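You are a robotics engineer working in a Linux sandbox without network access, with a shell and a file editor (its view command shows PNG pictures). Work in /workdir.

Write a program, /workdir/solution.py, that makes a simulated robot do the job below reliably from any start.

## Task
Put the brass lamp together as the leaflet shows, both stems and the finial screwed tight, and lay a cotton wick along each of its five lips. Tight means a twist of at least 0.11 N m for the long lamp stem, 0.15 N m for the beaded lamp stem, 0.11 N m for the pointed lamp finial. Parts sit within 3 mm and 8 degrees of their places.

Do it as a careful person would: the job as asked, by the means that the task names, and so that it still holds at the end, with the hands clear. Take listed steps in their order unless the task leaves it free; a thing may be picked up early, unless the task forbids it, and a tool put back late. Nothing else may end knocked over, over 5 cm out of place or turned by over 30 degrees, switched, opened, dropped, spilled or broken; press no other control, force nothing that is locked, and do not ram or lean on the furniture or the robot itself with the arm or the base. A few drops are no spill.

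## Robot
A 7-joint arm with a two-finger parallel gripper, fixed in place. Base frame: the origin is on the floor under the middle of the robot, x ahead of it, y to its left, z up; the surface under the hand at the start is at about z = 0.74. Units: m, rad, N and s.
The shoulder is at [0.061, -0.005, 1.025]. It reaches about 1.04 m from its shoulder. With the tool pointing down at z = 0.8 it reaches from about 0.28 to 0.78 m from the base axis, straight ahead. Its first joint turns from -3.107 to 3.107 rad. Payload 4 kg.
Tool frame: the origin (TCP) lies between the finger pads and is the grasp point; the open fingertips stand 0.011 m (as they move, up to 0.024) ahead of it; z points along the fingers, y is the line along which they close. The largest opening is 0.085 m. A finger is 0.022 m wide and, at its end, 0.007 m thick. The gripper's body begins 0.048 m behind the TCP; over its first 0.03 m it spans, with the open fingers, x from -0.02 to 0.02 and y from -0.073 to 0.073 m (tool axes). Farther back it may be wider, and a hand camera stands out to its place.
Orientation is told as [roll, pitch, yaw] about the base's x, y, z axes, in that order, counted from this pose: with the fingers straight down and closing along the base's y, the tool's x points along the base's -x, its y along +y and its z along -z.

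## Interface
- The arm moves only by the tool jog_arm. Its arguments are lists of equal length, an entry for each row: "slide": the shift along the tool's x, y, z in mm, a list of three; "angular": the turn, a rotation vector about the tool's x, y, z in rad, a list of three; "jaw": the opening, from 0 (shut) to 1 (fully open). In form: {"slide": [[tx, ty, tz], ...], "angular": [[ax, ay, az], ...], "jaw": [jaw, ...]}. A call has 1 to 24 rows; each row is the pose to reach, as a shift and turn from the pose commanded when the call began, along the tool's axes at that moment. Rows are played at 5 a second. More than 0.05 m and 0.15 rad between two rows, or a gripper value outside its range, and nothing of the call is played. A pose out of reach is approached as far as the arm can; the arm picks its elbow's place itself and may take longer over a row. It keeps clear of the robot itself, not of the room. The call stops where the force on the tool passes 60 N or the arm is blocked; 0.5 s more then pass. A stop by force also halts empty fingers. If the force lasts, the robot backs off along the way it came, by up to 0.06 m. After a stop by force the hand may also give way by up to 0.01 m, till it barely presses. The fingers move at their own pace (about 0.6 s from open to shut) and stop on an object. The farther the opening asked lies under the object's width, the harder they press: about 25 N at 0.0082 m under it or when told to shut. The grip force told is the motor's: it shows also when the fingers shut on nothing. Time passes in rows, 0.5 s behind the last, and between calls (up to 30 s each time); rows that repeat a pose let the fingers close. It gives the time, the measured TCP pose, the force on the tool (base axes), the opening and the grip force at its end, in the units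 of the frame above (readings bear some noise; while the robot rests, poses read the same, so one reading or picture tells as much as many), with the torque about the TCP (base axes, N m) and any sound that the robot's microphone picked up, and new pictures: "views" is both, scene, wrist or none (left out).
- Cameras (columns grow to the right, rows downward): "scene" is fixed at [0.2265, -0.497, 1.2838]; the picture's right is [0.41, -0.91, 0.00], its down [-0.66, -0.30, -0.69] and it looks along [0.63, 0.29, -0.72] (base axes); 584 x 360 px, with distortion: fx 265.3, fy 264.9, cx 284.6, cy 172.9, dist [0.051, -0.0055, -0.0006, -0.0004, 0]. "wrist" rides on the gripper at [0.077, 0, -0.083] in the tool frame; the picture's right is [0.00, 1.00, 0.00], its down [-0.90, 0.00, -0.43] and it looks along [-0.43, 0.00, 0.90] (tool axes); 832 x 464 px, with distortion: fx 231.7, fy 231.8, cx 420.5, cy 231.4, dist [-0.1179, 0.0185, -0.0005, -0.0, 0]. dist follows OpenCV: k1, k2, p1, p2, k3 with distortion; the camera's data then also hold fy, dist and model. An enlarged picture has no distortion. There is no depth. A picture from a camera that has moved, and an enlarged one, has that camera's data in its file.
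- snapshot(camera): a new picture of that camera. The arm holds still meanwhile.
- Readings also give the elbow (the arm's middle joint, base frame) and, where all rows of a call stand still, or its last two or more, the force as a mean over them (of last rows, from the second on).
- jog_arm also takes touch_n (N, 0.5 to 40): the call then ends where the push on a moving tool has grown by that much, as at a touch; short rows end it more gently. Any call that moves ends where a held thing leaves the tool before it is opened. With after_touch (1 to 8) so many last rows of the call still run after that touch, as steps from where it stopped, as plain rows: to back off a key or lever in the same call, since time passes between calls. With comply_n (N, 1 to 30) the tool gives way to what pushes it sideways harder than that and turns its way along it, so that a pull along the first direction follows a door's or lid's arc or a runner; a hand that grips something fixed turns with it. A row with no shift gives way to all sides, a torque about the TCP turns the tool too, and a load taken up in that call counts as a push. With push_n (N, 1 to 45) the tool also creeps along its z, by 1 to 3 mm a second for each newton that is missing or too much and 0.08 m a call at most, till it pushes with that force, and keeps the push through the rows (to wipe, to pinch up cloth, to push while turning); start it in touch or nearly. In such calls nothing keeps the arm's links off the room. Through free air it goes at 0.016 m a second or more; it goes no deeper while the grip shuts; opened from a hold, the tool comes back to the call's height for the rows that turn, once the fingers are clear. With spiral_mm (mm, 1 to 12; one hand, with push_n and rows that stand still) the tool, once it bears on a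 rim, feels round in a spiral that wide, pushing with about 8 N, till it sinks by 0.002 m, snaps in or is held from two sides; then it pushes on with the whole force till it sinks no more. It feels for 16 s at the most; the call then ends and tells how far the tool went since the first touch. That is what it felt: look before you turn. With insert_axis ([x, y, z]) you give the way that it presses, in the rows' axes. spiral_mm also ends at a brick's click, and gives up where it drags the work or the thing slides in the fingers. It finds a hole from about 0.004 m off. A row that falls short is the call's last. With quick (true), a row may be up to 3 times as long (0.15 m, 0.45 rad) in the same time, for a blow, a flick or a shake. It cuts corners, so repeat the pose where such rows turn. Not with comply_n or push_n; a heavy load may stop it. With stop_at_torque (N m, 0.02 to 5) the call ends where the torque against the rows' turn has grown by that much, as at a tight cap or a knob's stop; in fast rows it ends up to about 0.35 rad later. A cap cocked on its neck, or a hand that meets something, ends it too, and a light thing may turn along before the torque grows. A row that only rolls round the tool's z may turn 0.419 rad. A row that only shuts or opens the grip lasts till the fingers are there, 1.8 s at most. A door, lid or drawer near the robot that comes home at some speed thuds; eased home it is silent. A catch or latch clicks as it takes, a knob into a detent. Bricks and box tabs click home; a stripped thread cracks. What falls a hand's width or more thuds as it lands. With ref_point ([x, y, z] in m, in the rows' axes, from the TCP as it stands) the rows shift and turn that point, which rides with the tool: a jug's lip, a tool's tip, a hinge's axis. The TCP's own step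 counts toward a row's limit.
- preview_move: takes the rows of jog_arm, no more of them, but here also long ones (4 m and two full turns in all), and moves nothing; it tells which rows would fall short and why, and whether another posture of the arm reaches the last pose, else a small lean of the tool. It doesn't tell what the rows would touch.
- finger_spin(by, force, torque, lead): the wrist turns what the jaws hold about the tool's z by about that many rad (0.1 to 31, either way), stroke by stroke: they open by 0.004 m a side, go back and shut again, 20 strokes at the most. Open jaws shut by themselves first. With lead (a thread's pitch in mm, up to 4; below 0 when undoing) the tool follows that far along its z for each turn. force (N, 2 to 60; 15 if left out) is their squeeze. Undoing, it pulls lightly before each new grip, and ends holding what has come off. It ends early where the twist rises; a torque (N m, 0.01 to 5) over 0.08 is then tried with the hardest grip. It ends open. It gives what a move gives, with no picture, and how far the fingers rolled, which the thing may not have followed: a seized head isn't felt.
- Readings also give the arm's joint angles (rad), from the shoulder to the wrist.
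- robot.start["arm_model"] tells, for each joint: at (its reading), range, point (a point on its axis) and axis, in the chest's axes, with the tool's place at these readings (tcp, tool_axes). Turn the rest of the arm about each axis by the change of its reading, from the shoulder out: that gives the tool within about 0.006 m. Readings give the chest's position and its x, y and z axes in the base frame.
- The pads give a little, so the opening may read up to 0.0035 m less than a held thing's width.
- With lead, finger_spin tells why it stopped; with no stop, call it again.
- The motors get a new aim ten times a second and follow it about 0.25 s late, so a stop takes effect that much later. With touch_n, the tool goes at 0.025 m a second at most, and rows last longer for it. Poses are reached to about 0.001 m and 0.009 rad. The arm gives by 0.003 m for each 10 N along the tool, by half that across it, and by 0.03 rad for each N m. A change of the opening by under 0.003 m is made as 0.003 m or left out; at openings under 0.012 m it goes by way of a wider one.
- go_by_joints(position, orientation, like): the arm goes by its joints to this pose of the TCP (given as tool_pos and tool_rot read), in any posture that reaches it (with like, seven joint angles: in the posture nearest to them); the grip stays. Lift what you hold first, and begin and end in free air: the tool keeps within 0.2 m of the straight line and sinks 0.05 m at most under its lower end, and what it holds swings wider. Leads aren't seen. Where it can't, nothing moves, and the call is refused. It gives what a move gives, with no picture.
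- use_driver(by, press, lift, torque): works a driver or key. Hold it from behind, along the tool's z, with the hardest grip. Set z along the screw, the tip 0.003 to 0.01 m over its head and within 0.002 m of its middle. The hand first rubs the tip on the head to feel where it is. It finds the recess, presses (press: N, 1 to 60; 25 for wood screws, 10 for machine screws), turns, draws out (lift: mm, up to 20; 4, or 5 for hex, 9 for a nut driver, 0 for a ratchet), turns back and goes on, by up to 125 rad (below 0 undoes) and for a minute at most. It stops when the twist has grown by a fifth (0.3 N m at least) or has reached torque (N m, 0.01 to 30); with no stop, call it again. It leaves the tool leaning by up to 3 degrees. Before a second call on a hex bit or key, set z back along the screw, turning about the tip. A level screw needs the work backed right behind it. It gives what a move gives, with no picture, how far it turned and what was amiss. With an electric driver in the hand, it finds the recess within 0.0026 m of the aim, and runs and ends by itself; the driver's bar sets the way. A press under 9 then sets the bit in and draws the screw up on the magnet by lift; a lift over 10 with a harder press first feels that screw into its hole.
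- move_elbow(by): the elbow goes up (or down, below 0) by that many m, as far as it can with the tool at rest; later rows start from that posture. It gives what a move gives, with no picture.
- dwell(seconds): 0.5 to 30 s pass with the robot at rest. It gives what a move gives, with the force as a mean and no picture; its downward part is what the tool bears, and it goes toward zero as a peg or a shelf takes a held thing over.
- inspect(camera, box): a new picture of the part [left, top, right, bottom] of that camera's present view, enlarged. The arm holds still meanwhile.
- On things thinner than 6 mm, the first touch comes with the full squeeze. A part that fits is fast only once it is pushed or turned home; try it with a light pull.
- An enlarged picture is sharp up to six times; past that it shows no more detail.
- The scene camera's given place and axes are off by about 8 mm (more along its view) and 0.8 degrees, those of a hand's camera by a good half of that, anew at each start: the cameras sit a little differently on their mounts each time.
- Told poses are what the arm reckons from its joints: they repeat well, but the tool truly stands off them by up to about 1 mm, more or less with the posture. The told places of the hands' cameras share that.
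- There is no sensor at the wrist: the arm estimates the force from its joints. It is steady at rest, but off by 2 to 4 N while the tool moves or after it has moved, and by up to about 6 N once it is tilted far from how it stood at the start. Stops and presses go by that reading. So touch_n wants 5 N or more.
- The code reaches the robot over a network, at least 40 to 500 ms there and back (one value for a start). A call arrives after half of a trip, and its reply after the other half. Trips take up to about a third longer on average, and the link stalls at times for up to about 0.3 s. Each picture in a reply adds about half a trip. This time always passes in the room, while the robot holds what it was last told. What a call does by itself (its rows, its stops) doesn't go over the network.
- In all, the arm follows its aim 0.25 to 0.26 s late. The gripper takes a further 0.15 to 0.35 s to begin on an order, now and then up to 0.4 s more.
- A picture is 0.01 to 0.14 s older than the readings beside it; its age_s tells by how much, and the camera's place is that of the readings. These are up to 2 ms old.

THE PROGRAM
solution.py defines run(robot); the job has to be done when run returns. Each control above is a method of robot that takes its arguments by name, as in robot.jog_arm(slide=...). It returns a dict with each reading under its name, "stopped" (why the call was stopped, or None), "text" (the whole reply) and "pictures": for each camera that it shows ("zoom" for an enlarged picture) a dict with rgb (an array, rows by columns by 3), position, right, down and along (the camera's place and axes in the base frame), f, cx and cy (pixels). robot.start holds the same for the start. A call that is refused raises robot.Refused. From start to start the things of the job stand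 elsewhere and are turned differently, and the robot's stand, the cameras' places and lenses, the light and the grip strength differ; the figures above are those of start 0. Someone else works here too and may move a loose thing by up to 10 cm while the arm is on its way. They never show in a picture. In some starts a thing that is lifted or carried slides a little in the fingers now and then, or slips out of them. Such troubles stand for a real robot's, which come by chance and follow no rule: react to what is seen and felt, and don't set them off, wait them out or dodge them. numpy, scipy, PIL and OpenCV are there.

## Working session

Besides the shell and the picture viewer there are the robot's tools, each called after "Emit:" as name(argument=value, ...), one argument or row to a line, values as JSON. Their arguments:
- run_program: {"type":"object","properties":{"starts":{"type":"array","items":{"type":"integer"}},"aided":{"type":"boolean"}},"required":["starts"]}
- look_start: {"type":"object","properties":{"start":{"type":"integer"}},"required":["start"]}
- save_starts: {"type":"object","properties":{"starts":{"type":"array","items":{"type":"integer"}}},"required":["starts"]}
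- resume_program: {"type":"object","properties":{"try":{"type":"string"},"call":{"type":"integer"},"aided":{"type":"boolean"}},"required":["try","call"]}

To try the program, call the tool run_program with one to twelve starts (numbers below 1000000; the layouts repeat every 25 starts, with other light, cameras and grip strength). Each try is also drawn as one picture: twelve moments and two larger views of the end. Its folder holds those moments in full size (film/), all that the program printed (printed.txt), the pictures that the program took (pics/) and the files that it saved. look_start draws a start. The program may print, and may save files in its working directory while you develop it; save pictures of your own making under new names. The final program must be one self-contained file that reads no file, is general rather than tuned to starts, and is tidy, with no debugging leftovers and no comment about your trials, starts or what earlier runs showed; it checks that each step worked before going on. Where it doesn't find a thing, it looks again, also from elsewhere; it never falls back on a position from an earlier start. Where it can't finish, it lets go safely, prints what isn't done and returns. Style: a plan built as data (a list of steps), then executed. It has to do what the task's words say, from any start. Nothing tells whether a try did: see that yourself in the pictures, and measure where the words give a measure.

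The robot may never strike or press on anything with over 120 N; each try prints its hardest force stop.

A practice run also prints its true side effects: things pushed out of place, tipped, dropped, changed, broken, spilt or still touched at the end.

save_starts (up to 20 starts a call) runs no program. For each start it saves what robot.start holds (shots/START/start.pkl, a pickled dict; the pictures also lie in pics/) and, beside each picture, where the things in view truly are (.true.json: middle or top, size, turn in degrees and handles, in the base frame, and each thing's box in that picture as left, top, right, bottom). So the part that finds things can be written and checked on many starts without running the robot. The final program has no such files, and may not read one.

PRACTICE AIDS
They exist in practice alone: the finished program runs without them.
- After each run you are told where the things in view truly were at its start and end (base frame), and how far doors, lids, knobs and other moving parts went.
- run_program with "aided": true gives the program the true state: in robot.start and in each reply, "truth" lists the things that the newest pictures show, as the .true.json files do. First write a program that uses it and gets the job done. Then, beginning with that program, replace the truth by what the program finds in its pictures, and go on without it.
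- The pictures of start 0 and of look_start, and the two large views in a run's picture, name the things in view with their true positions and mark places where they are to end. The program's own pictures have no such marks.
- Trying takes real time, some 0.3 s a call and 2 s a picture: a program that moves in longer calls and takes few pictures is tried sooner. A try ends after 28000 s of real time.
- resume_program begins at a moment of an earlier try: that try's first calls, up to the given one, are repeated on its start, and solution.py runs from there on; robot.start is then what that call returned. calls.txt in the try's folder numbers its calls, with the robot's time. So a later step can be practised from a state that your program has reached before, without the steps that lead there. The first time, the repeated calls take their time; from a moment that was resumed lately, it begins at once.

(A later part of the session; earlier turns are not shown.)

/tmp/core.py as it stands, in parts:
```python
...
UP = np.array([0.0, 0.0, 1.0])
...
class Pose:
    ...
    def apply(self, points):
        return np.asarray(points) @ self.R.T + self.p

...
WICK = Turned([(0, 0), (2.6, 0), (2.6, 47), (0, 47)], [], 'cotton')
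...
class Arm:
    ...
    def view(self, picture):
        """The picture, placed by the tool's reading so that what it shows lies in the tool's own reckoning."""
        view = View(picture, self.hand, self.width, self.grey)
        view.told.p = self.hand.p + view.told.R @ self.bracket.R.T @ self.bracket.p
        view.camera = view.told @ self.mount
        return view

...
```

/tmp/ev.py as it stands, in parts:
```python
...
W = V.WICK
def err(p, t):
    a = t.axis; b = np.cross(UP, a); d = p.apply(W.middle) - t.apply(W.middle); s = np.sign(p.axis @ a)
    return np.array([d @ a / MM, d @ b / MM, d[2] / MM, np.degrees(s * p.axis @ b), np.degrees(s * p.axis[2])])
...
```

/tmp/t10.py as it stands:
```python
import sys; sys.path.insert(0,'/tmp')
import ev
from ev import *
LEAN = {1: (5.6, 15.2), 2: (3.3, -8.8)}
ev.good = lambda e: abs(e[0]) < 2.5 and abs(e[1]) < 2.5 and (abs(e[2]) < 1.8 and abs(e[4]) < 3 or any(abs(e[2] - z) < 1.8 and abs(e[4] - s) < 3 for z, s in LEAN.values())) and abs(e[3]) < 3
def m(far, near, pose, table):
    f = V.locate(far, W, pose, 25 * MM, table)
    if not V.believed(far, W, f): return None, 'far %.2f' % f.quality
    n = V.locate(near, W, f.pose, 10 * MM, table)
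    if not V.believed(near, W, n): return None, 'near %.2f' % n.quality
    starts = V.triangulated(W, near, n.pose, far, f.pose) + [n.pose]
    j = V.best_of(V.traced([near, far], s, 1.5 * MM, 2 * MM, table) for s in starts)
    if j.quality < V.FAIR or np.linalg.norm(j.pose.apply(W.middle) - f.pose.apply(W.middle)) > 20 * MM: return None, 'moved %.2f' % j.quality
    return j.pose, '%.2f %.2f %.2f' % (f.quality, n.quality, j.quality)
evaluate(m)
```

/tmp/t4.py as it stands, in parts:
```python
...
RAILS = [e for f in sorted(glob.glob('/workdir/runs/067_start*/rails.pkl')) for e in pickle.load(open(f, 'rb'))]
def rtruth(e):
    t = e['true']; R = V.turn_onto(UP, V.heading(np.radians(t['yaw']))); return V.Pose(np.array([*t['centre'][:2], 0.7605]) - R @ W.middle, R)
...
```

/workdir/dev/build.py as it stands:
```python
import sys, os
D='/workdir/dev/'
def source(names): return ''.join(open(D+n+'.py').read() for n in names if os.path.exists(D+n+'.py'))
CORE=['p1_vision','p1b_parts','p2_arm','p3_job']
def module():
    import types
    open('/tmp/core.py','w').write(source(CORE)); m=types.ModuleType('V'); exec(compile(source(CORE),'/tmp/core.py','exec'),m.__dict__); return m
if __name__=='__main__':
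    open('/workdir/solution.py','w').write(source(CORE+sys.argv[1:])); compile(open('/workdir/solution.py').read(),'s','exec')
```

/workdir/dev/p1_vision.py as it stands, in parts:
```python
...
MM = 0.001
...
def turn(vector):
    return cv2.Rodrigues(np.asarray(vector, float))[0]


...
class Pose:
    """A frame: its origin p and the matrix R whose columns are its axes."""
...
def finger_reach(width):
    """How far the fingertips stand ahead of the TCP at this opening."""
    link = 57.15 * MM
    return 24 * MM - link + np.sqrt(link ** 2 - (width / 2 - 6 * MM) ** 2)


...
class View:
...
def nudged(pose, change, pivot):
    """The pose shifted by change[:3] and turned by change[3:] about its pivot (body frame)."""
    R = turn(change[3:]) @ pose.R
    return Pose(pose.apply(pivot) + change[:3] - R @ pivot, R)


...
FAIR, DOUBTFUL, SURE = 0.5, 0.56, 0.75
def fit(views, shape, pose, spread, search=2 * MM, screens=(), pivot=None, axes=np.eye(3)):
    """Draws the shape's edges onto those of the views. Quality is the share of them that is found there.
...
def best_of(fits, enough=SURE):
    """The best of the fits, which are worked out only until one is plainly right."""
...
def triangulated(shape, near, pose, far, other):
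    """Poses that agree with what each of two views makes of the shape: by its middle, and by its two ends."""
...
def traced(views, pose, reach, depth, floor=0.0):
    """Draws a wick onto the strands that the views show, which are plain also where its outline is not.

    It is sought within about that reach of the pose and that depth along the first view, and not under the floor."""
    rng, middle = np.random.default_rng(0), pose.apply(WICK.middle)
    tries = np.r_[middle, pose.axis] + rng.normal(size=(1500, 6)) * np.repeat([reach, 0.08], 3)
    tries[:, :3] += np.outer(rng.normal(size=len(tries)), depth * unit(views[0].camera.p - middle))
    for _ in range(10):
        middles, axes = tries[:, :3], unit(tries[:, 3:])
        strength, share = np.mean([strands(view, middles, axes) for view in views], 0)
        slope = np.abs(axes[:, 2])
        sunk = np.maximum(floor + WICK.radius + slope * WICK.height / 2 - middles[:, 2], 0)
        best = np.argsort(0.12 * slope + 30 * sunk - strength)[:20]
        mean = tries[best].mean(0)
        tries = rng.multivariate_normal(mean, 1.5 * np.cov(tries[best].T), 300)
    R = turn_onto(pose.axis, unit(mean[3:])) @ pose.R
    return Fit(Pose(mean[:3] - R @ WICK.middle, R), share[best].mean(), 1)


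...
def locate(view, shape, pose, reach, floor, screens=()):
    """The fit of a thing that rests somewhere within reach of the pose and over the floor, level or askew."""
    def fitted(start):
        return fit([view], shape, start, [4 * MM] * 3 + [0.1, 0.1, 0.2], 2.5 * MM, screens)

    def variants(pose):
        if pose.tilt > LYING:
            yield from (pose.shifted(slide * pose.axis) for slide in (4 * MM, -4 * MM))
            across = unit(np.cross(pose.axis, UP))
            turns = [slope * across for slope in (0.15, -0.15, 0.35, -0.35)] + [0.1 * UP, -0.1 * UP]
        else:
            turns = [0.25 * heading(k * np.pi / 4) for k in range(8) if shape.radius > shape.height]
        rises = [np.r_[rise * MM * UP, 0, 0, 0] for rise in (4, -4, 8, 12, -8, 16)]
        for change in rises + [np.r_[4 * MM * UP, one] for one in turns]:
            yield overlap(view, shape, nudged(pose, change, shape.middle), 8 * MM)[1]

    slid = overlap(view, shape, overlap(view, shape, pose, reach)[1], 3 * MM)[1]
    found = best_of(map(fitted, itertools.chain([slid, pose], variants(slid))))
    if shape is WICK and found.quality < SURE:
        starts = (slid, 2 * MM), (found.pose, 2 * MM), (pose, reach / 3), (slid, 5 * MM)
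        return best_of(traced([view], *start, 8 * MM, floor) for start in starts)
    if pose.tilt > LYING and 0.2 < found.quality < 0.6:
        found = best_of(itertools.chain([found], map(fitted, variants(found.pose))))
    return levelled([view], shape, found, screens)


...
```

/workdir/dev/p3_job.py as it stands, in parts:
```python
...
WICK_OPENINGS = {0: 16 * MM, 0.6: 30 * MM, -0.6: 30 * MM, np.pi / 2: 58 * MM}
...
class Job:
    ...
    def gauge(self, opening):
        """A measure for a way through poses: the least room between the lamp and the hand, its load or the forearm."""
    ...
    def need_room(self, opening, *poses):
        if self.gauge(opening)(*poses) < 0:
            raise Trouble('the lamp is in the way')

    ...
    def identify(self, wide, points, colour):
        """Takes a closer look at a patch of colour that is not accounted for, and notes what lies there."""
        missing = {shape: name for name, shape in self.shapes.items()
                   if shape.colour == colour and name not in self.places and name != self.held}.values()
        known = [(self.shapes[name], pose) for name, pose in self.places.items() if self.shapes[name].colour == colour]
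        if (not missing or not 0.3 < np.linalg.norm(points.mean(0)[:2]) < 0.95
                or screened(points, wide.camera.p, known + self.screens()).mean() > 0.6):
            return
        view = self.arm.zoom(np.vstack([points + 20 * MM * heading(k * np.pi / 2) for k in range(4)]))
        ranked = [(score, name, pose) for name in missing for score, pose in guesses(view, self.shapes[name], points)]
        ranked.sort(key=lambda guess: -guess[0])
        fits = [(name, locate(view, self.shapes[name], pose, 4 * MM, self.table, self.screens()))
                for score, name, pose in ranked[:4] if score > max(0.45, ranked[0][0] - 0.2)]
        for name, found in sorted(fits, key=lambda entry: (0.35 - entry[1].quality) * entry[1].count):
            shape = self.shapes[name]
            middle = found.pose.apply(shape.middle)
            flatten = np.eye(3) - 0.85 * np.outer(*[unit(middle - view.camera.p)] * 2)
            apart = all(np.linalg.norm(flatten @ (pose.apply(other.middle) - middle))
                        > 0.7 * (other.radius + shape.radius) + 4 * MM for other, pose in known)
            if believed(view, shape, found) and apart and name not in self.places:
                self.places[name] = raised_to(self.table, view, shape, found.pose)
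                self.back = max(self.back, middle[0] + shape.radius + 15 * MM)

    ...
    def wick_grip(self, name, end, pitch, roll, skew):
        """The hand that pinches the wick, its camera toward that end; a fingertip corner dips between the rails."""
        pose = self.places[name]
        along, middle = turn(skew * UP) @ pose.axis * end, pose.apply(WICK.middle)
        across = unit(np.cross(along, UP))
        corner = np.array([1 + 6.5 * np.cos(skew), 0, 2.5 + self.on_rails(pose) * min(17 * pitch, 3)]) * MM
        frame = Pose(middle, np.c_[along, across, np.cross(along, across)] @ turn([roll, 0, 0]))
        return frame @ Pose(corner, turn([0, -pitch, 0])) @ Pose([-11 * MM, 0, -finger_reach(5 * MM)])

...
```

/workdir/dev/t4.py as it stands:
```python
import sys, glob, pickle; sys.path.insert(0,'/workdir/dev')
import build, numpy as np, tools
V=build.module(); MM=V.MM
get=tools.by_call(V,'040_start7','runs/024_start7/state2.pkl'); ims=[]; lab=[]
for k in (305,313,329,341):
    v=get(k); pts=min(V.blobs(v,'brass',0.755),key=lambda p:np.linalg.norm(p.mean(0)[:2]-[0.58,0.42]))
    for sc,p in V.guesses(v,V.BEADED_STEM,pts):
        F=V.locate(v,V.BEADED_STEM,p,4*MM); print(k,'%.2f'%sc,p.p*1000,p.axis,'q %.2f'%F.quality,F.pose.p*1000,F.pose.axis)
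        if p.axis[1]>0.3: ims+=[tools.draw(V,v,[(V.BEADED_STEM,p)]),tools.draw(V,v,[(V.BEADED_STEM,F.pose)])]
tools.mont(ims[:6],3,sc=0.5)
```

```bash
cd /workdir; python3 - <<'EOF'
p = 'dev/p1_vision.py'; s = open(p).read()
s = s.replace('''        best = np.argsort(0.12 * slope + 30 * sunk - strength)[:20]
''', '''        best = np.argsort(0.25 * slope + 30 * sunk + 0.7 * np.abs(middles[:, 2] - middle[2]) - strength)[:20]
''')
s = s.replace('''    It is sought within about that reach of the pose and that depth along the first view, and not under the floor."""''', '''    It is sought over the floor, within about the reach of the pose and the depth along the first view. What the
    views leave open is settled in favour of a level wick at the height of the pose."""''')
s = s.replace('''    found = best_of(map(fitted, itertools.chain([slid, pose], variants(slid))))
    if shape is WICK and found.quality < SURE:
        starts = (slid, 2 * MM), (found.pose, 2 * MM), (pose, reach / 3), (slid, 5 * MM)
        return best_of(traced([view], *start, 8 * MM, floor) for start in starts)
''', '''    if shape is WICK:
        starts = (slid, 2 * MM), (pose, reach / 3), (slid, 5 * MM)
        return best_of((traced([view], *start, 8 * MM, floor) for start in starts), 0.8)
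    found = best_of(map(fitted, itertools.chain([slid, pose], variants(slid))))
''')
open(p, 'w').write(s)
p = 'dev/p3_job.py'; s = open(p).read()
s = s.replace('''        return frame @ Pose(corner, turn([0, -pitch, 0])) @ Pose([-11 * MM, 0, -finger_reach(5 * MM)])''', '''        reach = finger_reach(WICK_OPENINGS[skew] - 11 * MM)
        return frame @ Pose(corner, turn([0, -pitch, 0])) @ Pose([-11 * MM, 0, -reach])''')
open(p, 'w').write(s)
EOF
cat > /tmp/t14.py <<'EOF'
import sys; sys.path.insert(0,'/tmp')
from t4 import *
for sd in (0, 1):
  E = []; QS = []
  for i, e in enumerate(RAILS):
    far, near, t, o = view(e['far']), view(e['near']), rtruth(e), V.Pose(*e['fit']); table = e['near']['table']; rng = np.random.default_rng(i + 100 * sd)
    pose = V.nudged(t, np.r_[rng.normal(0, 4 * MM, 2), rng.normal(-4 * MM, 4 * MM), rng.normal(0, 0.03, 3)], W.middle) if sd else V.Pose(*e['far']['pose'])
    f = V.locate(far, W, pose, 25 * MM, table); n = V.locate(near, W, f.pose, 10 * MM, table)
    starts = V.triangulated(W, near, n.pose, far, f.pose) + [n.pose]
    j = V.best_of(V.fit([near, far], W, s, [4 * MM] * 3 + [0.1, 0.1, 0.2], 2 * MM) for s in starts)
    E.append(np.r_[err(j.pose, t) - err(o, t), err(f.pose, t)]); QS.append((f.quality, n.quality, j.quality))
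  print('diff to v9 outline / far error: mean', np.round(np.mean(E, 0), 2), '\n max', np.round(np.abs(E).max(0), 2), '\n min q', np.round(np.min(QS, 0), 2))
EOF
(python3 /tmp/t14.py > /tmp/o14.txt &); python3 /tmp/t10.py; cat /tmp/o14.txt
```

```text
7 WRONG [-5.7 -0.4  5.6  2.3 12.6] 0.87 0.76 0.82
13 WRONG [ 3.1  2.4 -0.4 -6.7 -3.9] 0.79 0.78 0.80
14 WRONG [-1.8 -0.2  3.1 -3.7 -8.8] 0.75 0.79 0.79
43 WRONG [ 3.4 -0.4  1.1  0.2  0. ] 0.90 0.89 0.89
ok 76 miss 0 wrong 4 time 49.9 mean [-0.07 -0.07  0.4   0.    0.41] sd [0.91 0.82 1.49 0.47 3.57]
diff to v9 outline / far error: mean [ 0.01 -0.    0.01 -0.   -0.   -0.43  0.11 -0.83  0.06  0.01] 
 max [0.17 0.02 0.07 0.07 0.25 1.83 1.24 2.72 0.84 0.17] 
 min q [0.82 0.77 0.83]
diff to v9 outline / far error: mean [ 0.05 -0.    0.   -0.   -0.27 -0.48  0.11 -0.84  0.04  0.02] 
 max [0.42 0.02 0.08 0.1  0.78 2.17 1.18 3.83 0.85 0.11] 
 min q [0.82 0.77 0.86]
```

```bash
cd /workdir; sed -i 's/^PLAN = .*/PLAN = [(f"d{k}", _step(20 + k, f"d{k}", _fall), (k,)) for k in _WHICH]/; s/_FIRST, _LAST_ = .*/_WHICH = (0, 7, 8, 9, 10, 12, 13, 3, 11)/' dev/fall.py; python3 dev/build.py dbg resume fall
```

```text
(no output)
```

Emit:
resume_program(
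  try="057_start78",
  call=300,
  aided=true,
)

```text
start 78: the program ran to its end; ended at 2062 s after 562 calls; force stops 0; side effects: wick is still touched; picture: runs/069_start78/film.png
truly, at the start (base frame, m): lamp foot middle [0.601, -0.012, 0.765], turned -91.0 degrees; lamp ring middle [0.514, 0.254, 0.752], turned 100.0 degrees; round drip dish middle [0.492, -0.194, 0.757], turned 6.0 degrees; star oil bowl middle [0.665, -0.175, 0.761], turned -90.0 degrees; cotton wick middle [0.513, -0.303, 0.76], turned -90.0 degrees; cotton wick middle [0.559, -0.303, 0.76], turned -90.0 degrees; cotton wick middle [0.605, -0.303, 0.76], turned -90.0 degrees; cotton wick middle [0.651, -0.303, 0.76], turned -90.0 degrees; long lamp stem middle [0.651, 0.166, 0.79], turned 100.0 degrees; beaded lamp stem middle [0.632, 0.275, 0.798], turned 100.0 degrees; pointed lamp finial middle [0.533, 0.146, 0.777], turned 100.0 degrees; folded red t-shirt middle [0.412, -0.719, 0.771], turned -89.0 degrees; folded teal t-shirt middle [0.415, -0.714, 0.75], turned -91.0 degrees; wick board middle [0.605, -0.225, 0.749], turned -90.0 degrees
truly, at the end (base frame, m): lamp foot middle [0.601, -0.012, 0.765], turned -91.0 degrees; lamp ring middle [0.601, -0.012, 0.858], turned 40.0 degrees; round drip dish middle [0.601, -0.013, 0.931], turned 17.0 degrees; star oil bowl middle [0.604, -0.008, 0.953], turned -26.0 degrees; cotton wick middle [0.505, -0.011, 1.117], turned -1.0 degrees; cotton wick middle [0.567, -0.032, 0.952], turned 28.0 degrees; cotton wick middle [0.571, 0.013, 0.952], turned 136.0 degrees; long lamp stem middle [0.601, -0.012, 0.828], turned 91.0 degrees; beaded lamp stem middle [0.601, -0.012, 0.92], turned 58.0 degrees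; pointed lamp finial middle [0.601, -0.012, 0.999], turned -137.0 degrees
0 troubles;
```

```bash
cd /workdir; cp dev/final_v9.py solution.py; grep -E "DROP|RESULT|retry|GRIP|measure|STOP|TROUBLE" runs/069_start78/dbg.txt | cut -c1-200
```

```text
[300] GRIP [ -44.   -297.19   14.71] heading 90 yaw 90 lean [ 0.2 -0.   0. ] opening 16
[304] measure WICK q0.89 n146 x1 [ 558.65 -326.63  760.57] tilt 89.8 wick [-0.39 -0.13  0.66] 0
[310] DROP 0 [128.85   7.83  63.52] room 35
[324] GRIP [131.28 -11.28   3.7 ] heading -2 yaw 88 lean [ 0.31 -0.01  0.  ] opening 58
[330] measure WICK q0.91 n1 x1 [709.03 -21.31 741.75] tilt 90.0 wick [-0.48  0.92 -0.25] 0
[340] jog_arm STOP stopped in row 21: the force on the tool changed by as much as was ask {'t': 971.1, 'tool_pos': [0.387, -0.0113, 0.7639], 'wrist_force': [1.0, 0.3, 2.2], 'width': 0.0468} 
[352] GRIP [-208.62   -0.3     7.5 ] heading 89 yaw 89 lean [ 0.38 -0.01  0.  ] opening 16
[357] measure WICK q0.85 n1 x1 [389.69 -33.82 742.51] tilt 90.0 wick [-0.11  0.68  0.49] 0
[360] jog_arm STOP stopped in row 6: the force on the tool changed by as much as was aske {'t': 997.3, 'tool_pos': [0.3904, -0.0163, 0.7665], 'wrist_force': [0.6, -0.8, 2.8], 'width': 0.0161} 
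[366] RESULT 0 ok0 [('foot', [601, -12, 765]), ('bowl', [604, -8, 953]), ('wick', [567, -32, 952]), ('wick', [571, 13, 952])]
[366] DROP 7 [ -2.36 -92.38  48.5 ] room 14
[380] GRIP [ 12.06 -79.62   8.82] heading 144 yaw 146 lean [0.35 0.22 0.  ] opening 16
[384] measure WICK q0.82 n1 x1 [ 630.07 -103.1   752.06] tilt 101.4 wick [ 0.91 -1.31  0.42] 89
[390] jog_arm STOP stopped in row 6: the force on the tool changed by as much as was aske {'t': 1056.0, 'tool_pos': [0.6098, -0.0946, 0.775], 'wrist_force': [0.4, 0.5, 3.0], 'width': 0.0156} 
[393]    retry the fingers did not close on the wick 2
[394] GRIP [  9.38 -77.89   8.28] heading 146 yaw 56 lean [ 0.6 -0.4  0. ] opening 58
[399] TROUBLE measure the lamp is in the way
[399] measure WICK q0.83 n1 x1 [633.9  -95.38 741.86] tilt 90.0 wick [ 0.37  1.05 -1.14] 63
[399]    retry the lamp is in the way
[400] GRIP [ 10.84 -73.52   2.72] heading 156 yaw 159 lean [0.34 0.42 0.  ] opening 16
[407] measure WICK q0.77 n1 x1 [633.85 -98.28 744.35] tilt 90.5 wick [ 0.64 -1.18  1.15] 63
[414] jog_arm STOP stopped in row 4: the force on the tool changed by as much as was aske {'t': 1114.2, 'tool_pos': [0.6195, -0.0957, 0.7759], 'wrist_force': [2.8, -0.6, 4.0], 'width': 0.0164} 
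[417]    retry the fingers did not close on the wick 2
[418] GRIP [ 11.11 -75.75   5.01] heading 155 yaw 156 lean [0.3  0.27 0.  ] opening 16
[425] measure WICK q0.81 n1 x1 [632.53 -97.27 742.57] tilt 90.0 wick [-0.71 -0.22 -0.42] 63
[432] jog_arm STOP stopped in row 4: the force on the tool changed by as much as was aske {'t': 1153.7, 'tool_pos': [0.6154, -0.0929, 0.7759], 'wrist_force': [1.6, 0.6, 3.1], 'width': 0.0161} 
[435]    retry the fingers did not close on the wick 2
[436] GRIP [  9.76 -74.79   3.44] heading 155 yaw 156 lean [0.3  0.28 0.  ] opening 16
[442] measure WICK q0.81 n1 x1 [633.14 -97.61 743.21] tilt 90.1 wick [-0.1  -0.55  0.15] 63
[449] jog_arm STOP stopped in row 5: the force on the tool changed by as much as was aske {'t': 1190.8, 'tool_pos': [0.6158, -0.0938, 0.7758], 'wrist_force': [0.3, 1.2, 2.3], 'width': 0.0161} 
[452]    retry the fingers did not close on the wick 2
[453] GRIP [ 10.37 -75.12   4.01] heading 155 yaw 156 lean [0.3  0.28 0.  ] opening 16
[459] measure WICK q0.82 n1 x1 [632.75 -97.06 742.33] tilt 90.0 wick [-0.53 -0.08 -0.67] 63
[460] jog_arm STOP stopped in row 6: the force on the tool changed by as much as was aske {'t': 1219.5, 'tool_pos': [0.6159, -0.0923, 0.7758], 'wrist_force': [1.0, 0.0, 4.0], 'width': 0.0161} 
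[467] jog_arm STOP stopped in row 5: the force on the tool changed by as much as was aske {'t': 1229.1, 'tool_pos': [0.6153, -0.093, 0.7758], 'wrist_force': [0.5, 1.1, 5.1], 'width': 0.0161} 
[470]    retry the fingers did not close on the wick 2
[475] RESULT 7 FAIL [('foot', [601, -12, 765]), ('bowl', [604, -8, 953]), ('wick', [567, -32, 952]), ('wick', [571, 13, 952])]
[475] GRIP [  95.86 -290.26   22.93] heading 90 yaw 91 lean [ 0.15 -0.12  0.  ] opening 16
[480] measure WICK q0.91 n146 x1 [ 696.42 -329.19  760.34] tilt 89.9 wick [-0.65 -0.69  0.36] 0
[485] DROP 8 [125.    -1.28  65.9 ] room 18
[499] GRIP [122.22   0.71   7.71] heading 92 yaw -88 lean [-0.38 -0.01  0.  ] opening 16
[505] measure WICK q0.86 n1 x1 [725.32 -33.42 743.12] tilt 89.8 wick [0.5  1.07 0.21] 117
[513] RESULT 8 ok0 [('foot', [601, -12, 765]), ('bowl', [604, -8, 953]), ('wick', [567, -32, 952]), ('wick', [571, 13, 952])]
[513] DROP 9 [ 41.13 -69.16  64.02] room 16
[533] GRIP [ 47.21 -48.92   4.42] heading 41 yaw 131 lean [0.39 0.34 0.  ] opening 58
[536] TROUBLE measure the lamp is in the way
[536]    retry the lamp is in the way
[537] GRIP [ 48.4  -48.71   3.59] heading 42 yaw 132 lean [0.38 0.34 0.  ] opening 58
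[541] TROUBLE measure the lamp is in the way
[541]    retry the lamp is in the way
[542] GRIP [ 47.86 -48.26   3.46] heading 40 yaw 130 lean [0.4  0.34 0.  ] opening 58
[546] TROUBLE measure the lamp is in the way
[546]    retry the lamp is in the way
[547] GRIP [ 48.07 -48.27   3.15] heading 41 yaw 131 lean [0.38 0.34 0.  ] opening 58
[551] TROUBLE measure the lamp is in the way
[551]    retry the lamp is in the way
[552] GRIP [ 47.58 -47.74   3.5 ] heading 41 yaw 131 lean [0.38 0.34 0.  ] opening 58
[556] TROUBLE measure the lamp is in the way
[556]    retry the lamp is in the way
[557] GRIP [ 47.48 -47.52   2.72] heading 41 yaw 131 lean [0.39 0.34 0.  ] opening 58
[561] TROUBLE measure the lamp is in the way
[561]    retry the lamp is in the way
[565] RESULT 9 FAIL [('foot', [601, -12, 765]), ('bowl', [604, -8, 953]), ('wick', [567, -32, 952]), ('wick', [571, 13, 952])]
[565] GRIP [ -90.79 -297.25   14.78] heading 89 yaw 89 lean [ 0.2 -0.   0. ] opening 16
[570] measure WICK q0.91 n146 x1 [ 512.49 -329.74  760.97] tilt 90.2 wick [-0.64 -0.25  0.89] 0
[578] DROP 10 [-69.53  84.83  42.26] room 24
[600] GRIP [-61.8   64.37  14.54] heading 96 yaw -85 lean [-0.39 -0.2   0.  ] opening 16
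[605] measure WICK q0.81 n1 x1 [540.16  38.32 742.64] tilt 90.0 wick [ 0.35 -1.35 -0.35] 63
[616] RESULT 10 ok0 [('foot', [601, -12, 765]), ('bowl', [604, -8, 953]), ('wick', [567, -32, 952]), ('wick', [571, 13, 952])]
[616] DROP 12 [102.43 -13.77  46.68] room 25
[629] GRIP [97.86  1.3   4.39] heading 27 yaw -153 lean [0.1  0.16 0.  ] opening 16
[635] measure WICK q0.86 n1 x1 [678.85 -21.77 744.  ] tilt 89.9 wick [-0.15 -1.22  2.02] 180
[648] RESULT 12 ok0 [('foot', [601, -12, 765]), ('bowl', [604, -8, 953]), ('wick', [567, -32, 952]), ('wick', [571, 13, 952])]
[648] DROP 13 [-12.22 -69.29  64.43] room 19
[668] GRIP [-37.13 -73.87  14.19] heading 116 yaw 118 lean [0.36 0.01 0.  ] opening 16
[672] measure WICK q0.83 n1 x1 [ 572.01 -101.6   743.4 ] tilt 90.0 wick [-1.29  0.52  0.4 ] 63
[684] RESULT 13 ok0 [('foot', [601, -12, 765]), ('bowl', [604, -8, 953]), ('wick', [567, -32, 952]), ('wick', [571, 13, 952])]
[684] DROP 3 [-80.    -6.97  66.72] room 21
[700] GRIP [-44.82 -26.67 214.63] heading 29 yaw 29 lean [ 0.26 -0.45  0.  ] opening 16
[705] TROUBLE measure the lamp is in the way
[705] measure WICK q0.87 n1 x1 [544.16 -44.4  957.18] tilt 100.6 wick [-2.4  -1.66  0.84] 64
[705]    retry the lamp is in the way
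[706]    retry the fingers cannot get at the wick
[732] GRIP [-69.29  -0.54   7.87] heading 89 yaw 92 lean [ 0.52 -0.15  0.  ] opening 16
[737] TROUBLE measure the lamp is in the way
[737] measure WICK q0.87 n1 x1 [532.16 -36.02 742.33] tilt 89.7 wick [-0.65  0.48  0.43] 180
[737]    retry the lamp is in the way
[738] GRIP [-69.18  -0.09   3.29] heading 90 yaw -0 lean [-0.   -0.52  0.  ] opening 58
[745] measure WICK q0.90 n1 x1 [532.37 -36.53 742.99] tilt 90.0 wick [-0.46 -0.03  1.  ] 180
[754] jog_arm STOP stopped in row 21: the force on the tool changed by as much as was ask {'t': 1896.0, 'tool_pos': [0.3918, -0.1133, 0.765], 'wrist_force': [3.0, 0.7, 3.6], 'width': 0.0468} 
[777] GRIP [-210.9  -100.75    6.94] heading 69 yaw -111 lean [-0.16  0.06  0.  ] opening 16
[781] measure WICK q0.89 n1 x1 [ 381.42 -134.94  743.06] tilt 89.7 wick [-0.22 -0.97  1.17] 180
[793] RESULT 3 ok3 [('foot', [601, -12, 765]), ('bowl', [604, -8, 953]), ('wick', [567, -32, 952]), ('wick', [571, 13, 952])]
[793] DROP 11 [-34.39  52.52  63.54] room 13
[825] GRIP [-32.66  74.64   4.06] heading 15 yaw -130 lean [-0.4   0.34  0.  ] opening 30
[830] measure WICK q0.89 n1 x1 [546.26  56.61 743.58] tilt 89.7 wick [-0.09 -0.11  1.69] 0
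[840] jog_arm STOP stopped in row 20: the force on the tool changed by as much as was ask {'t': 2029.2, 'tool_pos': [0.398, -0.1191, 0.7694], 'wrist_force': [0.2, 0.7, 2.8], 'width': 0.0031} 
[850] GRIP [-203.44 -104.78   14.22] heading 132 yaw 132 lean [0.11 0.1  0.  ] opening 16
[854] measure WICK q0.88 n1 x1 [ 406.56 -128.16  741.83] tilt 90.0 wick [-1.26  0.22 -0.17] 0
[857] jog_arm STOP stopped in row 6: the force on the tool changed by as much as was aske {'t': 2051.9, 'tool_pos': [0.3912, -0.1113, 0.7656], 'wrist_force': [1.5, 1.0, 2.4], 'width': 0.0161} 
[862] RESULT 11 ok0 [('foot', [601, -12, 765]), ('bowl', [604, -8, 953]), ('wick', [567, -32, 952]), ('wick', [571, 13, 952])]
```

```bash
cd /workdir; python3 - <<'EOF'
p = 'dev/p3_job.py'; s = open(p).read()
s = s.replace("        if self.gauge(opening)(*poses) < 0:\n", "        if self.gauge(opening)(*poses) < -2 * MM:\n")
s = s.replace('''            apart = all(np.linalg.norm(flatten @ (pose.apply(other.middle) - middle))
                        > 0.7 * (other.radius + shape.radius) + 4 * MM for other, pose in known)
''', '''            slides = np.linspace(-24, 24, 9) * MM if shape is WICK else [0]
            apart = all(np.linalg.norm(flatten @ (pose.apply(other.middle + slide * UP) - middle))
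                        > 0.7 * (other.radius + shape.radius) + 4 * MM for other, pose in known for slide in slides)
''')
open(p, 'w').write(s)
EOF
cat dev/topple.py; cat dev/mkresume.py; ls runs | grep -E "^0(4[0-9]|5[0-7])" | tr '\n' ' '
```

```text
import random as _rnd
_HOMES = {}
def _topple(job, name, k):
    arm = job.arm
    if not job.held and attempt(job, Job.take, name): return
    home = _HOMES.setdefault(name, job.home); _rnd.seed(int(arm.hand.p[0] * 1e5) + k); u = _rnd.uniform
    for _ in range(200):
        lean = (1.0 if name == 'finial' else 0.85) * heading(u(0, 6.28)); hand = Pose(home.p + [u(-0.02, 0.02), u(-0.02, 0.02), 0.02], turn(lean) @ job.home.R) @ job.hold.inverse()
        d = unit(np.cross(lean, UP)); tips = [home.p + d * r for r in (0.06, 0.12)]
        if job.judge(0.085)(hand) < 1.0 + 0.02 * _ and arm.strain(hand) == 0 and cKDTree(job.obstacles()[:, :2]).query([t[:2] for t in tips])[0].min() > 0.045: break
    else: _log('RESULT skip'); job.set_down(job.home); return
    arm.go(hand, pace=0.01); arm.jaws(0.085); job.held = None; job.robot.dwell(seconds=3)
    job.recover(False); job.places = {'lamp': job.places['lamp']}
    for a in range(1):
        t = attempt(job, Job.survey, *PARTS)
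        if t is None: break
    _log('RESULT toppled', name, t, *((job.places[name].p * 1000, job.places[name].axis) if name in job.places else ()))
    for a in range(3):
        t = attempt(job, Job.take, name)
        if t is None: break
        _log('   retry', t); attempt(job, Job.recover, False)
    _log('RESULT', name, 'FAIL' if t else f'ok{a}')
    if t: return
    job.set_down(Pose(home.p, turn((u(-0.3, 0.3) + arm.bearing(home.p) - arm.bearing(job.home.p)) * UP) @ job.home.R))
PLAN = [(f'{n}{k}', _step(20 + k, f'{n}{k}', _topple), (n, k)) for k, n in enumerate(['beaded stem', 'finial', 'long stem'] * 2)]
ATTEMPTS = 1
import sys, pickle, base64, zlib
run, k = sys.argv[1], int(sys.argv[2])
st = pickle.load(open(f'/workdir/runs/{run}/state{k}.pkl', 'rb')); st['start']['pictures'].pop('scene', None)
w = st['start']['pictures']['wrist']; w['rgb'] = w['rgb'][::8, ::8].repeat(8, 0).repeat(8, 1)
print('call', st['call'])
open('/workdir/dev/resume.py', 'w').write(f'''
import base64 as _b64, zlib as _zl
_ST = _pickle.loads(_zl.decompress(_b64.b64decode({base64.b64encode(zlib.compress(pickle.dumps(st)))!r})))
PLAN = PLAN[{k}:]; _N[0] = _ST['call']; _init0 = Job.__init__
def _init(self, robot):
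    now = robot.start; robot.start = _ST['start']; _init0(self, robot); a = self.arm
    a.note(now if 'tool_pos' in now else robot.dwell(seconds=0.5)); a.aim, a.opening = a.hand, min(a.width, FULL_OPENING); a.mount = Pose(*_ST['mount']); self.table = _ST['table']; self.back = _ST['back']; self.laid = _ST.get('laid', {{}})
    self.shapes = {{k: Stack([(globals()[s], Pose(p, R)) for s, p, R in v]) if isinstance(v, list) else globals()[v] for k, v in _ST['shapes'].items()}}
    self.places = {{k: Pose(*v) for k, v in _ST['places'].items()}}
Job.__init__ = _init
''')
040_start7 041_start25 041_start26 041_start27 041_start28 041_start29 041_start30 041_start31 041_start33 042_start28 043_start28 044_start30 045_start31 046_start32 046_start34 046_start35 046_start36 046_start50 046_start51 046_start52 046_start53 047_start35 048_start51 048_start52 048_start53 048_start54 048_start55 048_start56 048_start57 048_start58 049_start26 049_start59 049_start60 049_start61 049_start75 049_start76 049_start77 049_start78 049_start79 049_start80 050_start81 050_start82 051_start12 051_start13 051_start14 051_start15 051_start16 051_start17 051_start18 051_start19 051_start20 051_start21 052_start14 052_start16 052_start21 053_start22 053_start23 053_start24 053_start37 053_start38 053_start39 053_start40 053_start41 053_start42 053_start46 054_start14 055_start43 055_start44 055_start45 055_start47 055_start48 055_start49 055_start62 055_start63 055_start64 055_start65 056_start63 057_start56 057_start63 057_start78 
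```

```bash
cd /workdir; sed "s/^PLAN = \[/PLAN = PLAN[:2] + [/; s/'long stem'\] \* 2/'long stem'] * 1/" dev/topple.py > dev/topple2.py; python3 dev/build.py dbg topple2
```

```text
(no output)
```

Emit:
run_program(
  starts=[3,9,14,20],
  aided=true,
)

```text
start 3: the program ran to its end; ended at 344 s after 147 calls; force stops 0; side effects: none; picture: runs/070_start3/film.png
truly, at the start (base frame, m): lamp foot middle [0.601, -0.012, 0.765], turned -91.0 degrees; lamp ring middle [0.514, 0.254, 0.752], turned 100.0 degrees; round drip dish middle [0.492, -0.194, 0.757], turned 6.0 degrees; star oil bowl middle [0.665, -0.175, 0.761], turned -90.0 degrees; cotton wick middle [0.513, -0.303, 0.76], turned -90.0 degrees; cotton wick middle [0.559, -0.303, 0.76], turned -90.0 degrees; cotton wick middle [0.697, -0.303, 0.76], turned -90.0 degrees; long lamp stem middle [0.651, 0.166, 0.79], turned 100.0 degrees; beaded lamp stem middle [0.632, 0.275, 0.798], turned 100.0 degrees; pointed lamp finial middle [0.533, 0.146, 0.777], turned 100.0 degrees; lamp stem tray middle [0.583, 0.21, 0.746], turned -80.0 degrees
truly, at the end (base frame, m): lamp foot middle [0.601, -0.012, 0.765], turned -91.0 degrees; lamp ring middle [0.514, 0.254, 0.752], turned 100.0 degrees; round drip dish middle [0.492, -0.194, 0.757], turned 6.0 degrees; star oil bowl middle [0.665, -0.175, 0.761], turned -90.0 degrees; cotton wick middle [0.513, -0.303, 0.76], turned -90.0 degrees; cotton wick middle [0.559, -0.303, 0.76], turned -90.0 degrees; cotton wick middle [0.605, -0.303, 0.76], turned -90.0 degrees; cotton wick middle [0.651, -0.303, 0.76], turned -90.0 degrees; cotton wick middle [0.697, -0.303, 0.76], turned -90.0 degrees; long lamp stem middle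 [0.652, 0.166, 0.79], turned 100.0 degrees; beaded lamp stem middle [0.631, 0.276, 0.798], turned 157.0 degrees; pointed lamp finial middle [0.533, 0.145, 0.777], turned 99.0 degrees; lamp stem tray middle [0.583, 0.21, 0.746], turned -80.0 degrees; lamp leaflet middle [0.864, 0.014, 0.873], turned -91.0 degrees; blue napkin middle [0.592, 0.469, 0.754], its own corners [[0.614, 0.5, 0.741], [0.667, 0.448, 0.742], [0.64, 0.417, 0.749], [0.5, 0.551, 0.741]], 33% lying open; wick board middle [0.605, -0.225, 0.749], turned -90.0 degrees
0 troubles;

start 9: the program ran to its end; ended at 466 s after 244 calls; force stops 0; side effects: none; picture: runs/070_start9/film.png
truly, at the start (base frame, m): lamp foot middle [0.521, -0.056, 0.765], turned 100.0 degrees; lamp ring middle [0.542, 0.205, 0.752], turned 95.0 degrees; round drip dish middle [0.498, -0.268, 0.757], turned 111.0 degrees; star oil bowl middle [0.66, -0.226, 0.761], turned -90.0 degrees; cotton wick middle [0.509, -0.355, 0.76], turned -90.0 degrees; long lamp stem middle [0.671, 0.106, 0.79], turned 95.0 degrees; beaded lamp stem middle [0.661, 0.215, 0.798], turned 95.0 degrees; pointed lamp finial middle [0.551, 0.095, 0.777], turned 95.0 degrees
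truly, at the end (base frame, m): lamp foot middle [0.521, -0.056, 0.765], turned 100.0 degrees; lamp ring middle [0.542, 0.191, 0.752], turned 97.0 degrees; round drip dish middle [0.498, -0.268, 0.757], turned 111.0 degrees; star oil bowl middle [0.66, -0.226, 0.761], turned -90.0 degrees; cotton wick middle [0.509, -0.355, 0.76], turned -90.0 degrees; cotton wick middle [0.555, -0.355, 0.76], turned -90.0 degrees; long lamp stem middle [0.675, 0.097, 0.79], turned 115.0 degrees; beaded lamp stem middle [0.66, 0.207, 0.798], turned -110.0 degrees; pointed lamp finial middle [0.551, 0.096, 0.777], turned 52.0 degrees; lamp stem tray middle [0.608, 0.144, 0.746], turned -83.0 degrees; lamp leaflet middle [0.867, -0.017, 0.873], turned -89.0 degrees; blue napkin middle [0.592, 0.419, 0.754], its own corners [[0.614, 0.45, 0.741], [0.668, 0.398, 0.742], [0.64, 0.367, 0.749], [0.5, 0.501, 0.741]], 33% lying open; wick board middle [0.601, -0.276, 0.749], turned -90.0 degrees
0 troubles;

start 14: the program ran to its end; ended at 361 s after 170 calls; force stops 0; side effects: none; picture: runs/070_start14/film.png
truly, at the start (base frame, m): lamp foot middle [0.687, -0.099, 0.765], turned -166.0 degrees; lamp ring middle [0.577, 0.186, 0.752], turned 92.0 degrees; round drip dish middle [0.541, -0.313, 0.757], turned 71.0 degrees; star oil bowl middle [0.734, -0.271, 0.761], turned -167.0 degrees; cotton wick middle [0.563, -0.403, 0.76], turned -90.0 degrees; cotton wick middle [0.609, -0.403, 0.76], turned -90.0 degrees; cotton wick middle [0.655, -0.403, 0.76], turned -90.0 degrees; long lamp stem middle [0.701, 0.081, 0.79], turned 92.0 degrees; beaded lamp stem middle [0.697, 0.191, 0.798], turned 92.0 degrees; pointed lamp finial middle [0.581, 0.077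, 0.777], turned 92.0 degrees; wick board middle [0.655, -0.325, 0.749], turned -90.0 degrees
truly, at the end (base frame, m): lamp foot middle [0.687, -0.099, 0.765], turned -166.0 degrees; lamp ring middle [0.574, 0.176, 0.752], turned 94.0 degrees; round drip dish middle [0.541, -0.313, 0.757], turned 71.0 degrees; star oil bowl middle [0.734, -0.271, 0.761], turned -167.0 degrees; cotton wick middle [0.563, -0.403, 0.76], turned -90.0 degrees; cotton wick middle [0.609, -0.403, 0.76], turned -90.0 degrees; cotton wick middle [0.655, -0.403, 0.76], turned -90.0 degrees; cotton wick middle [0.701, -0.403, 0.76], turned -90.0 degrees; cotton wick middle [0.747, -0.403, 0.76], turned -90.0 degrees; long lamp stem middle [0.703, 0.075, 0.79], turned 94.0 degrees; beaded lamp stem middle [0.694, 0.185, 0.798], turned 154.0 degrees; pointed lamp finial middle [0.582, 0.077, 0.777], turned 119.0 degrees; lamp stem tray middle [0.638, 0.126, 0.746], turned -86.0 degrees; lamp leaflet middle [0.92, -0.1, 0.873], turned -90.0 degrees; blue napkin middle [0.642, 0.369, 0.754], its own corners [[0.664, 0.4, 0.741], [0.718, 0.348, 0.742], [0.69, 0.317, 0.749], [0.55, 0.452, 0.741]], 33% lying open; wick board middle [0.655, -0.325, 0.749], turned -90.0 degrees
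0 troubles;

start 20: the program ran to its end; ended at 624 s after 286 calls; force stops 0; side effects: none; picture: runs/070_start20/film.png
truly, at the start (base frame, m): lamp foot middle [0.575, -0.001, 0.765], turned -82.0 degrees; lamp ring middle [0.532, 0.281, 0.752], turned 91.0 degrees; round drip dish middle [0.53, -0.175, 0.757], turned 90.0 degrees; star oil bowl middle [0.69, -0.189, 0.761], turned 12.0 degrees; cotton wick middle [0.513, -0.303, 0.76], turned -90.0 degrees; cotton wick middle [0.559, -0.303, 0.76], turned -90.0 degrees; cotton wick middle [0.605, -0.303, 0.76], turned -90.0 degrees; cotton wick middle [0.651, -0.303, 0.76], turned -90.0 degrees; cotton wick middle [0.697, -0.303, 0.76], turned -90.0 degrees; long lamp stem middle [0.653, 0.172, 0.79], turned 91.0 degrees; beaded lamp stem middle [0.652, 0.282, 0.798], turned 91.0 degrees; pointed lamp finial middle [0.533, 0.171, 0.777], turned 91.0 degrees; wick board middle [0.605, -0.225, 0.749], turned -90.0 degrees
truly, at the end (base frame, m): lamp foot middle [0.575, -0.001, 0.765], turned -82.0 degrees; lamp ring middle [0.532, 0.282, 0.752], turned 91.0 degrees; round drip dish middle [0.53, -0.175, 0.757], turned 90.0 degrees; star oil bowl middle [0.69, -0.189, 0.761], turned 12.0 degrees; cotton wick middle [0.513, -0.303, 0.76], turned -90.0 degrees; cotton wick middle [0.559, -0.303, 0.76], turned -90.0 degrees; long lamp stem middle [0.654, 0.172, 0.79], turned 70.0 degrees; beaded lamp stem middle [0.653, 0.282, 0.798], turned 83.0 degrees; pointed lamp finial middle [0.534, 0.171, 0.777], turned 167.0 degrees; lamp stem tray middle [0.593, 0.227, 0.746], turned -90.0 degrees; lamp leaflet middle [0.875, -0.001, 0.873], turned -91.0 degrees; blue napkin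 middle [0.593, 0.469, 0.754], its own corners [[0.614, 0.499, 0.741], [0.668, 0.447, 0.742], [0.64, 0.417, 0.749], [0.501, 0.551, 0.741]], 33% lying open; wick board middle [0.605, -0.225, 0.749], turned -90.0 degrees
0 troubles;
```

```bash
cd /workdir; cp dev/final_v9.py solution.py; for r in runs/070_*; do echo $r; grep -E "RESULT|retry|TROUBLE|DETOUR|END" $r/dbg.txt | cut -c1-170; done
```

```text
runs/070_start14
[64] RESULT toppled beaded stem None [638.34 130.75 761.2 ] [-0.38  0.92 -0.02]
[110] RESULT beaded stem ok0
[139] RESULT toppled finial None [569.45  66.71 744.05] [-0.  0.  1.]
[149] RESULT finial ok0
[166] RESULT skip
[170] END []
runs/070_start20
[60] RESULT toppled beaded stem None [639.66 256.58 758.91] [-0.82  0.58 -0.02]
[111] RESULT beaded stem ok0
[145] RESULT toppled finial None [534.09 165.39 758.78] [-0.93  0.36 -0.03]
[198] RESULT finial ok0
[228] RESULT toppled long stem None [674.08 169.55 761.94] [ 0.36 -0.93  0.02]
[282] RESULT long stem ok0
[286] END []
runs/070_start3
[59] RESULT toppled beaded stem None [591.95 208.21 758.99] [-0.55  0.83 -0.04]
[108] RESULT beaded stem ok0
[129] RESULT skip
[143] RESULT skip
[147] END []
runs/070_start9
[59] RESULT toppled beaded stem None [647.56 208.01 759.69] [ 0.09  1.   -0.02]
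[107] RESULT beaded stem ok0
[138] RESULT toppled finial None [609.82 122.19 759.66] [ 0.84 -0.54  0.02]
[184] RESULT finial ok0
[212] RESULT toppled long stem None [663.55 105.01 760.42] [-0.33 -0.94  0.1 ]
[239] RESULT long stem ok0
[244] END []
```

```bash
cd /workdir; python3 dev/build.py; cp solution.py dev/final_v10.py; awk 'length>120' solution.py; python3 -m pyflakes solution.py 2>&1 | head; python3 - <<'EOF'
import re, ast
s = open('/workdir/solution.py').read(); t = ast.parse(s)
names = [n.name for n in ast.walk(t) if isinstance(n, (ast.FunctionDef, ast.ClassDef))] + [x.id for n in t.body if isinstance(n, ast.Assign) for tt in n.targets for x in ast.walk(tt) if isinstance(x, ast.Name)]
print([n for n in set(names) if len(re.findall(r'\b' + n + r'\b', s)) < 2]); print(re.findall(r'open\(|truth|pickle|imwrite', s), len(s.splitlines()))
EOF
```

```text
python3.13: No module named pyflakes
['__matmul__', 'run']
[] 1623
```

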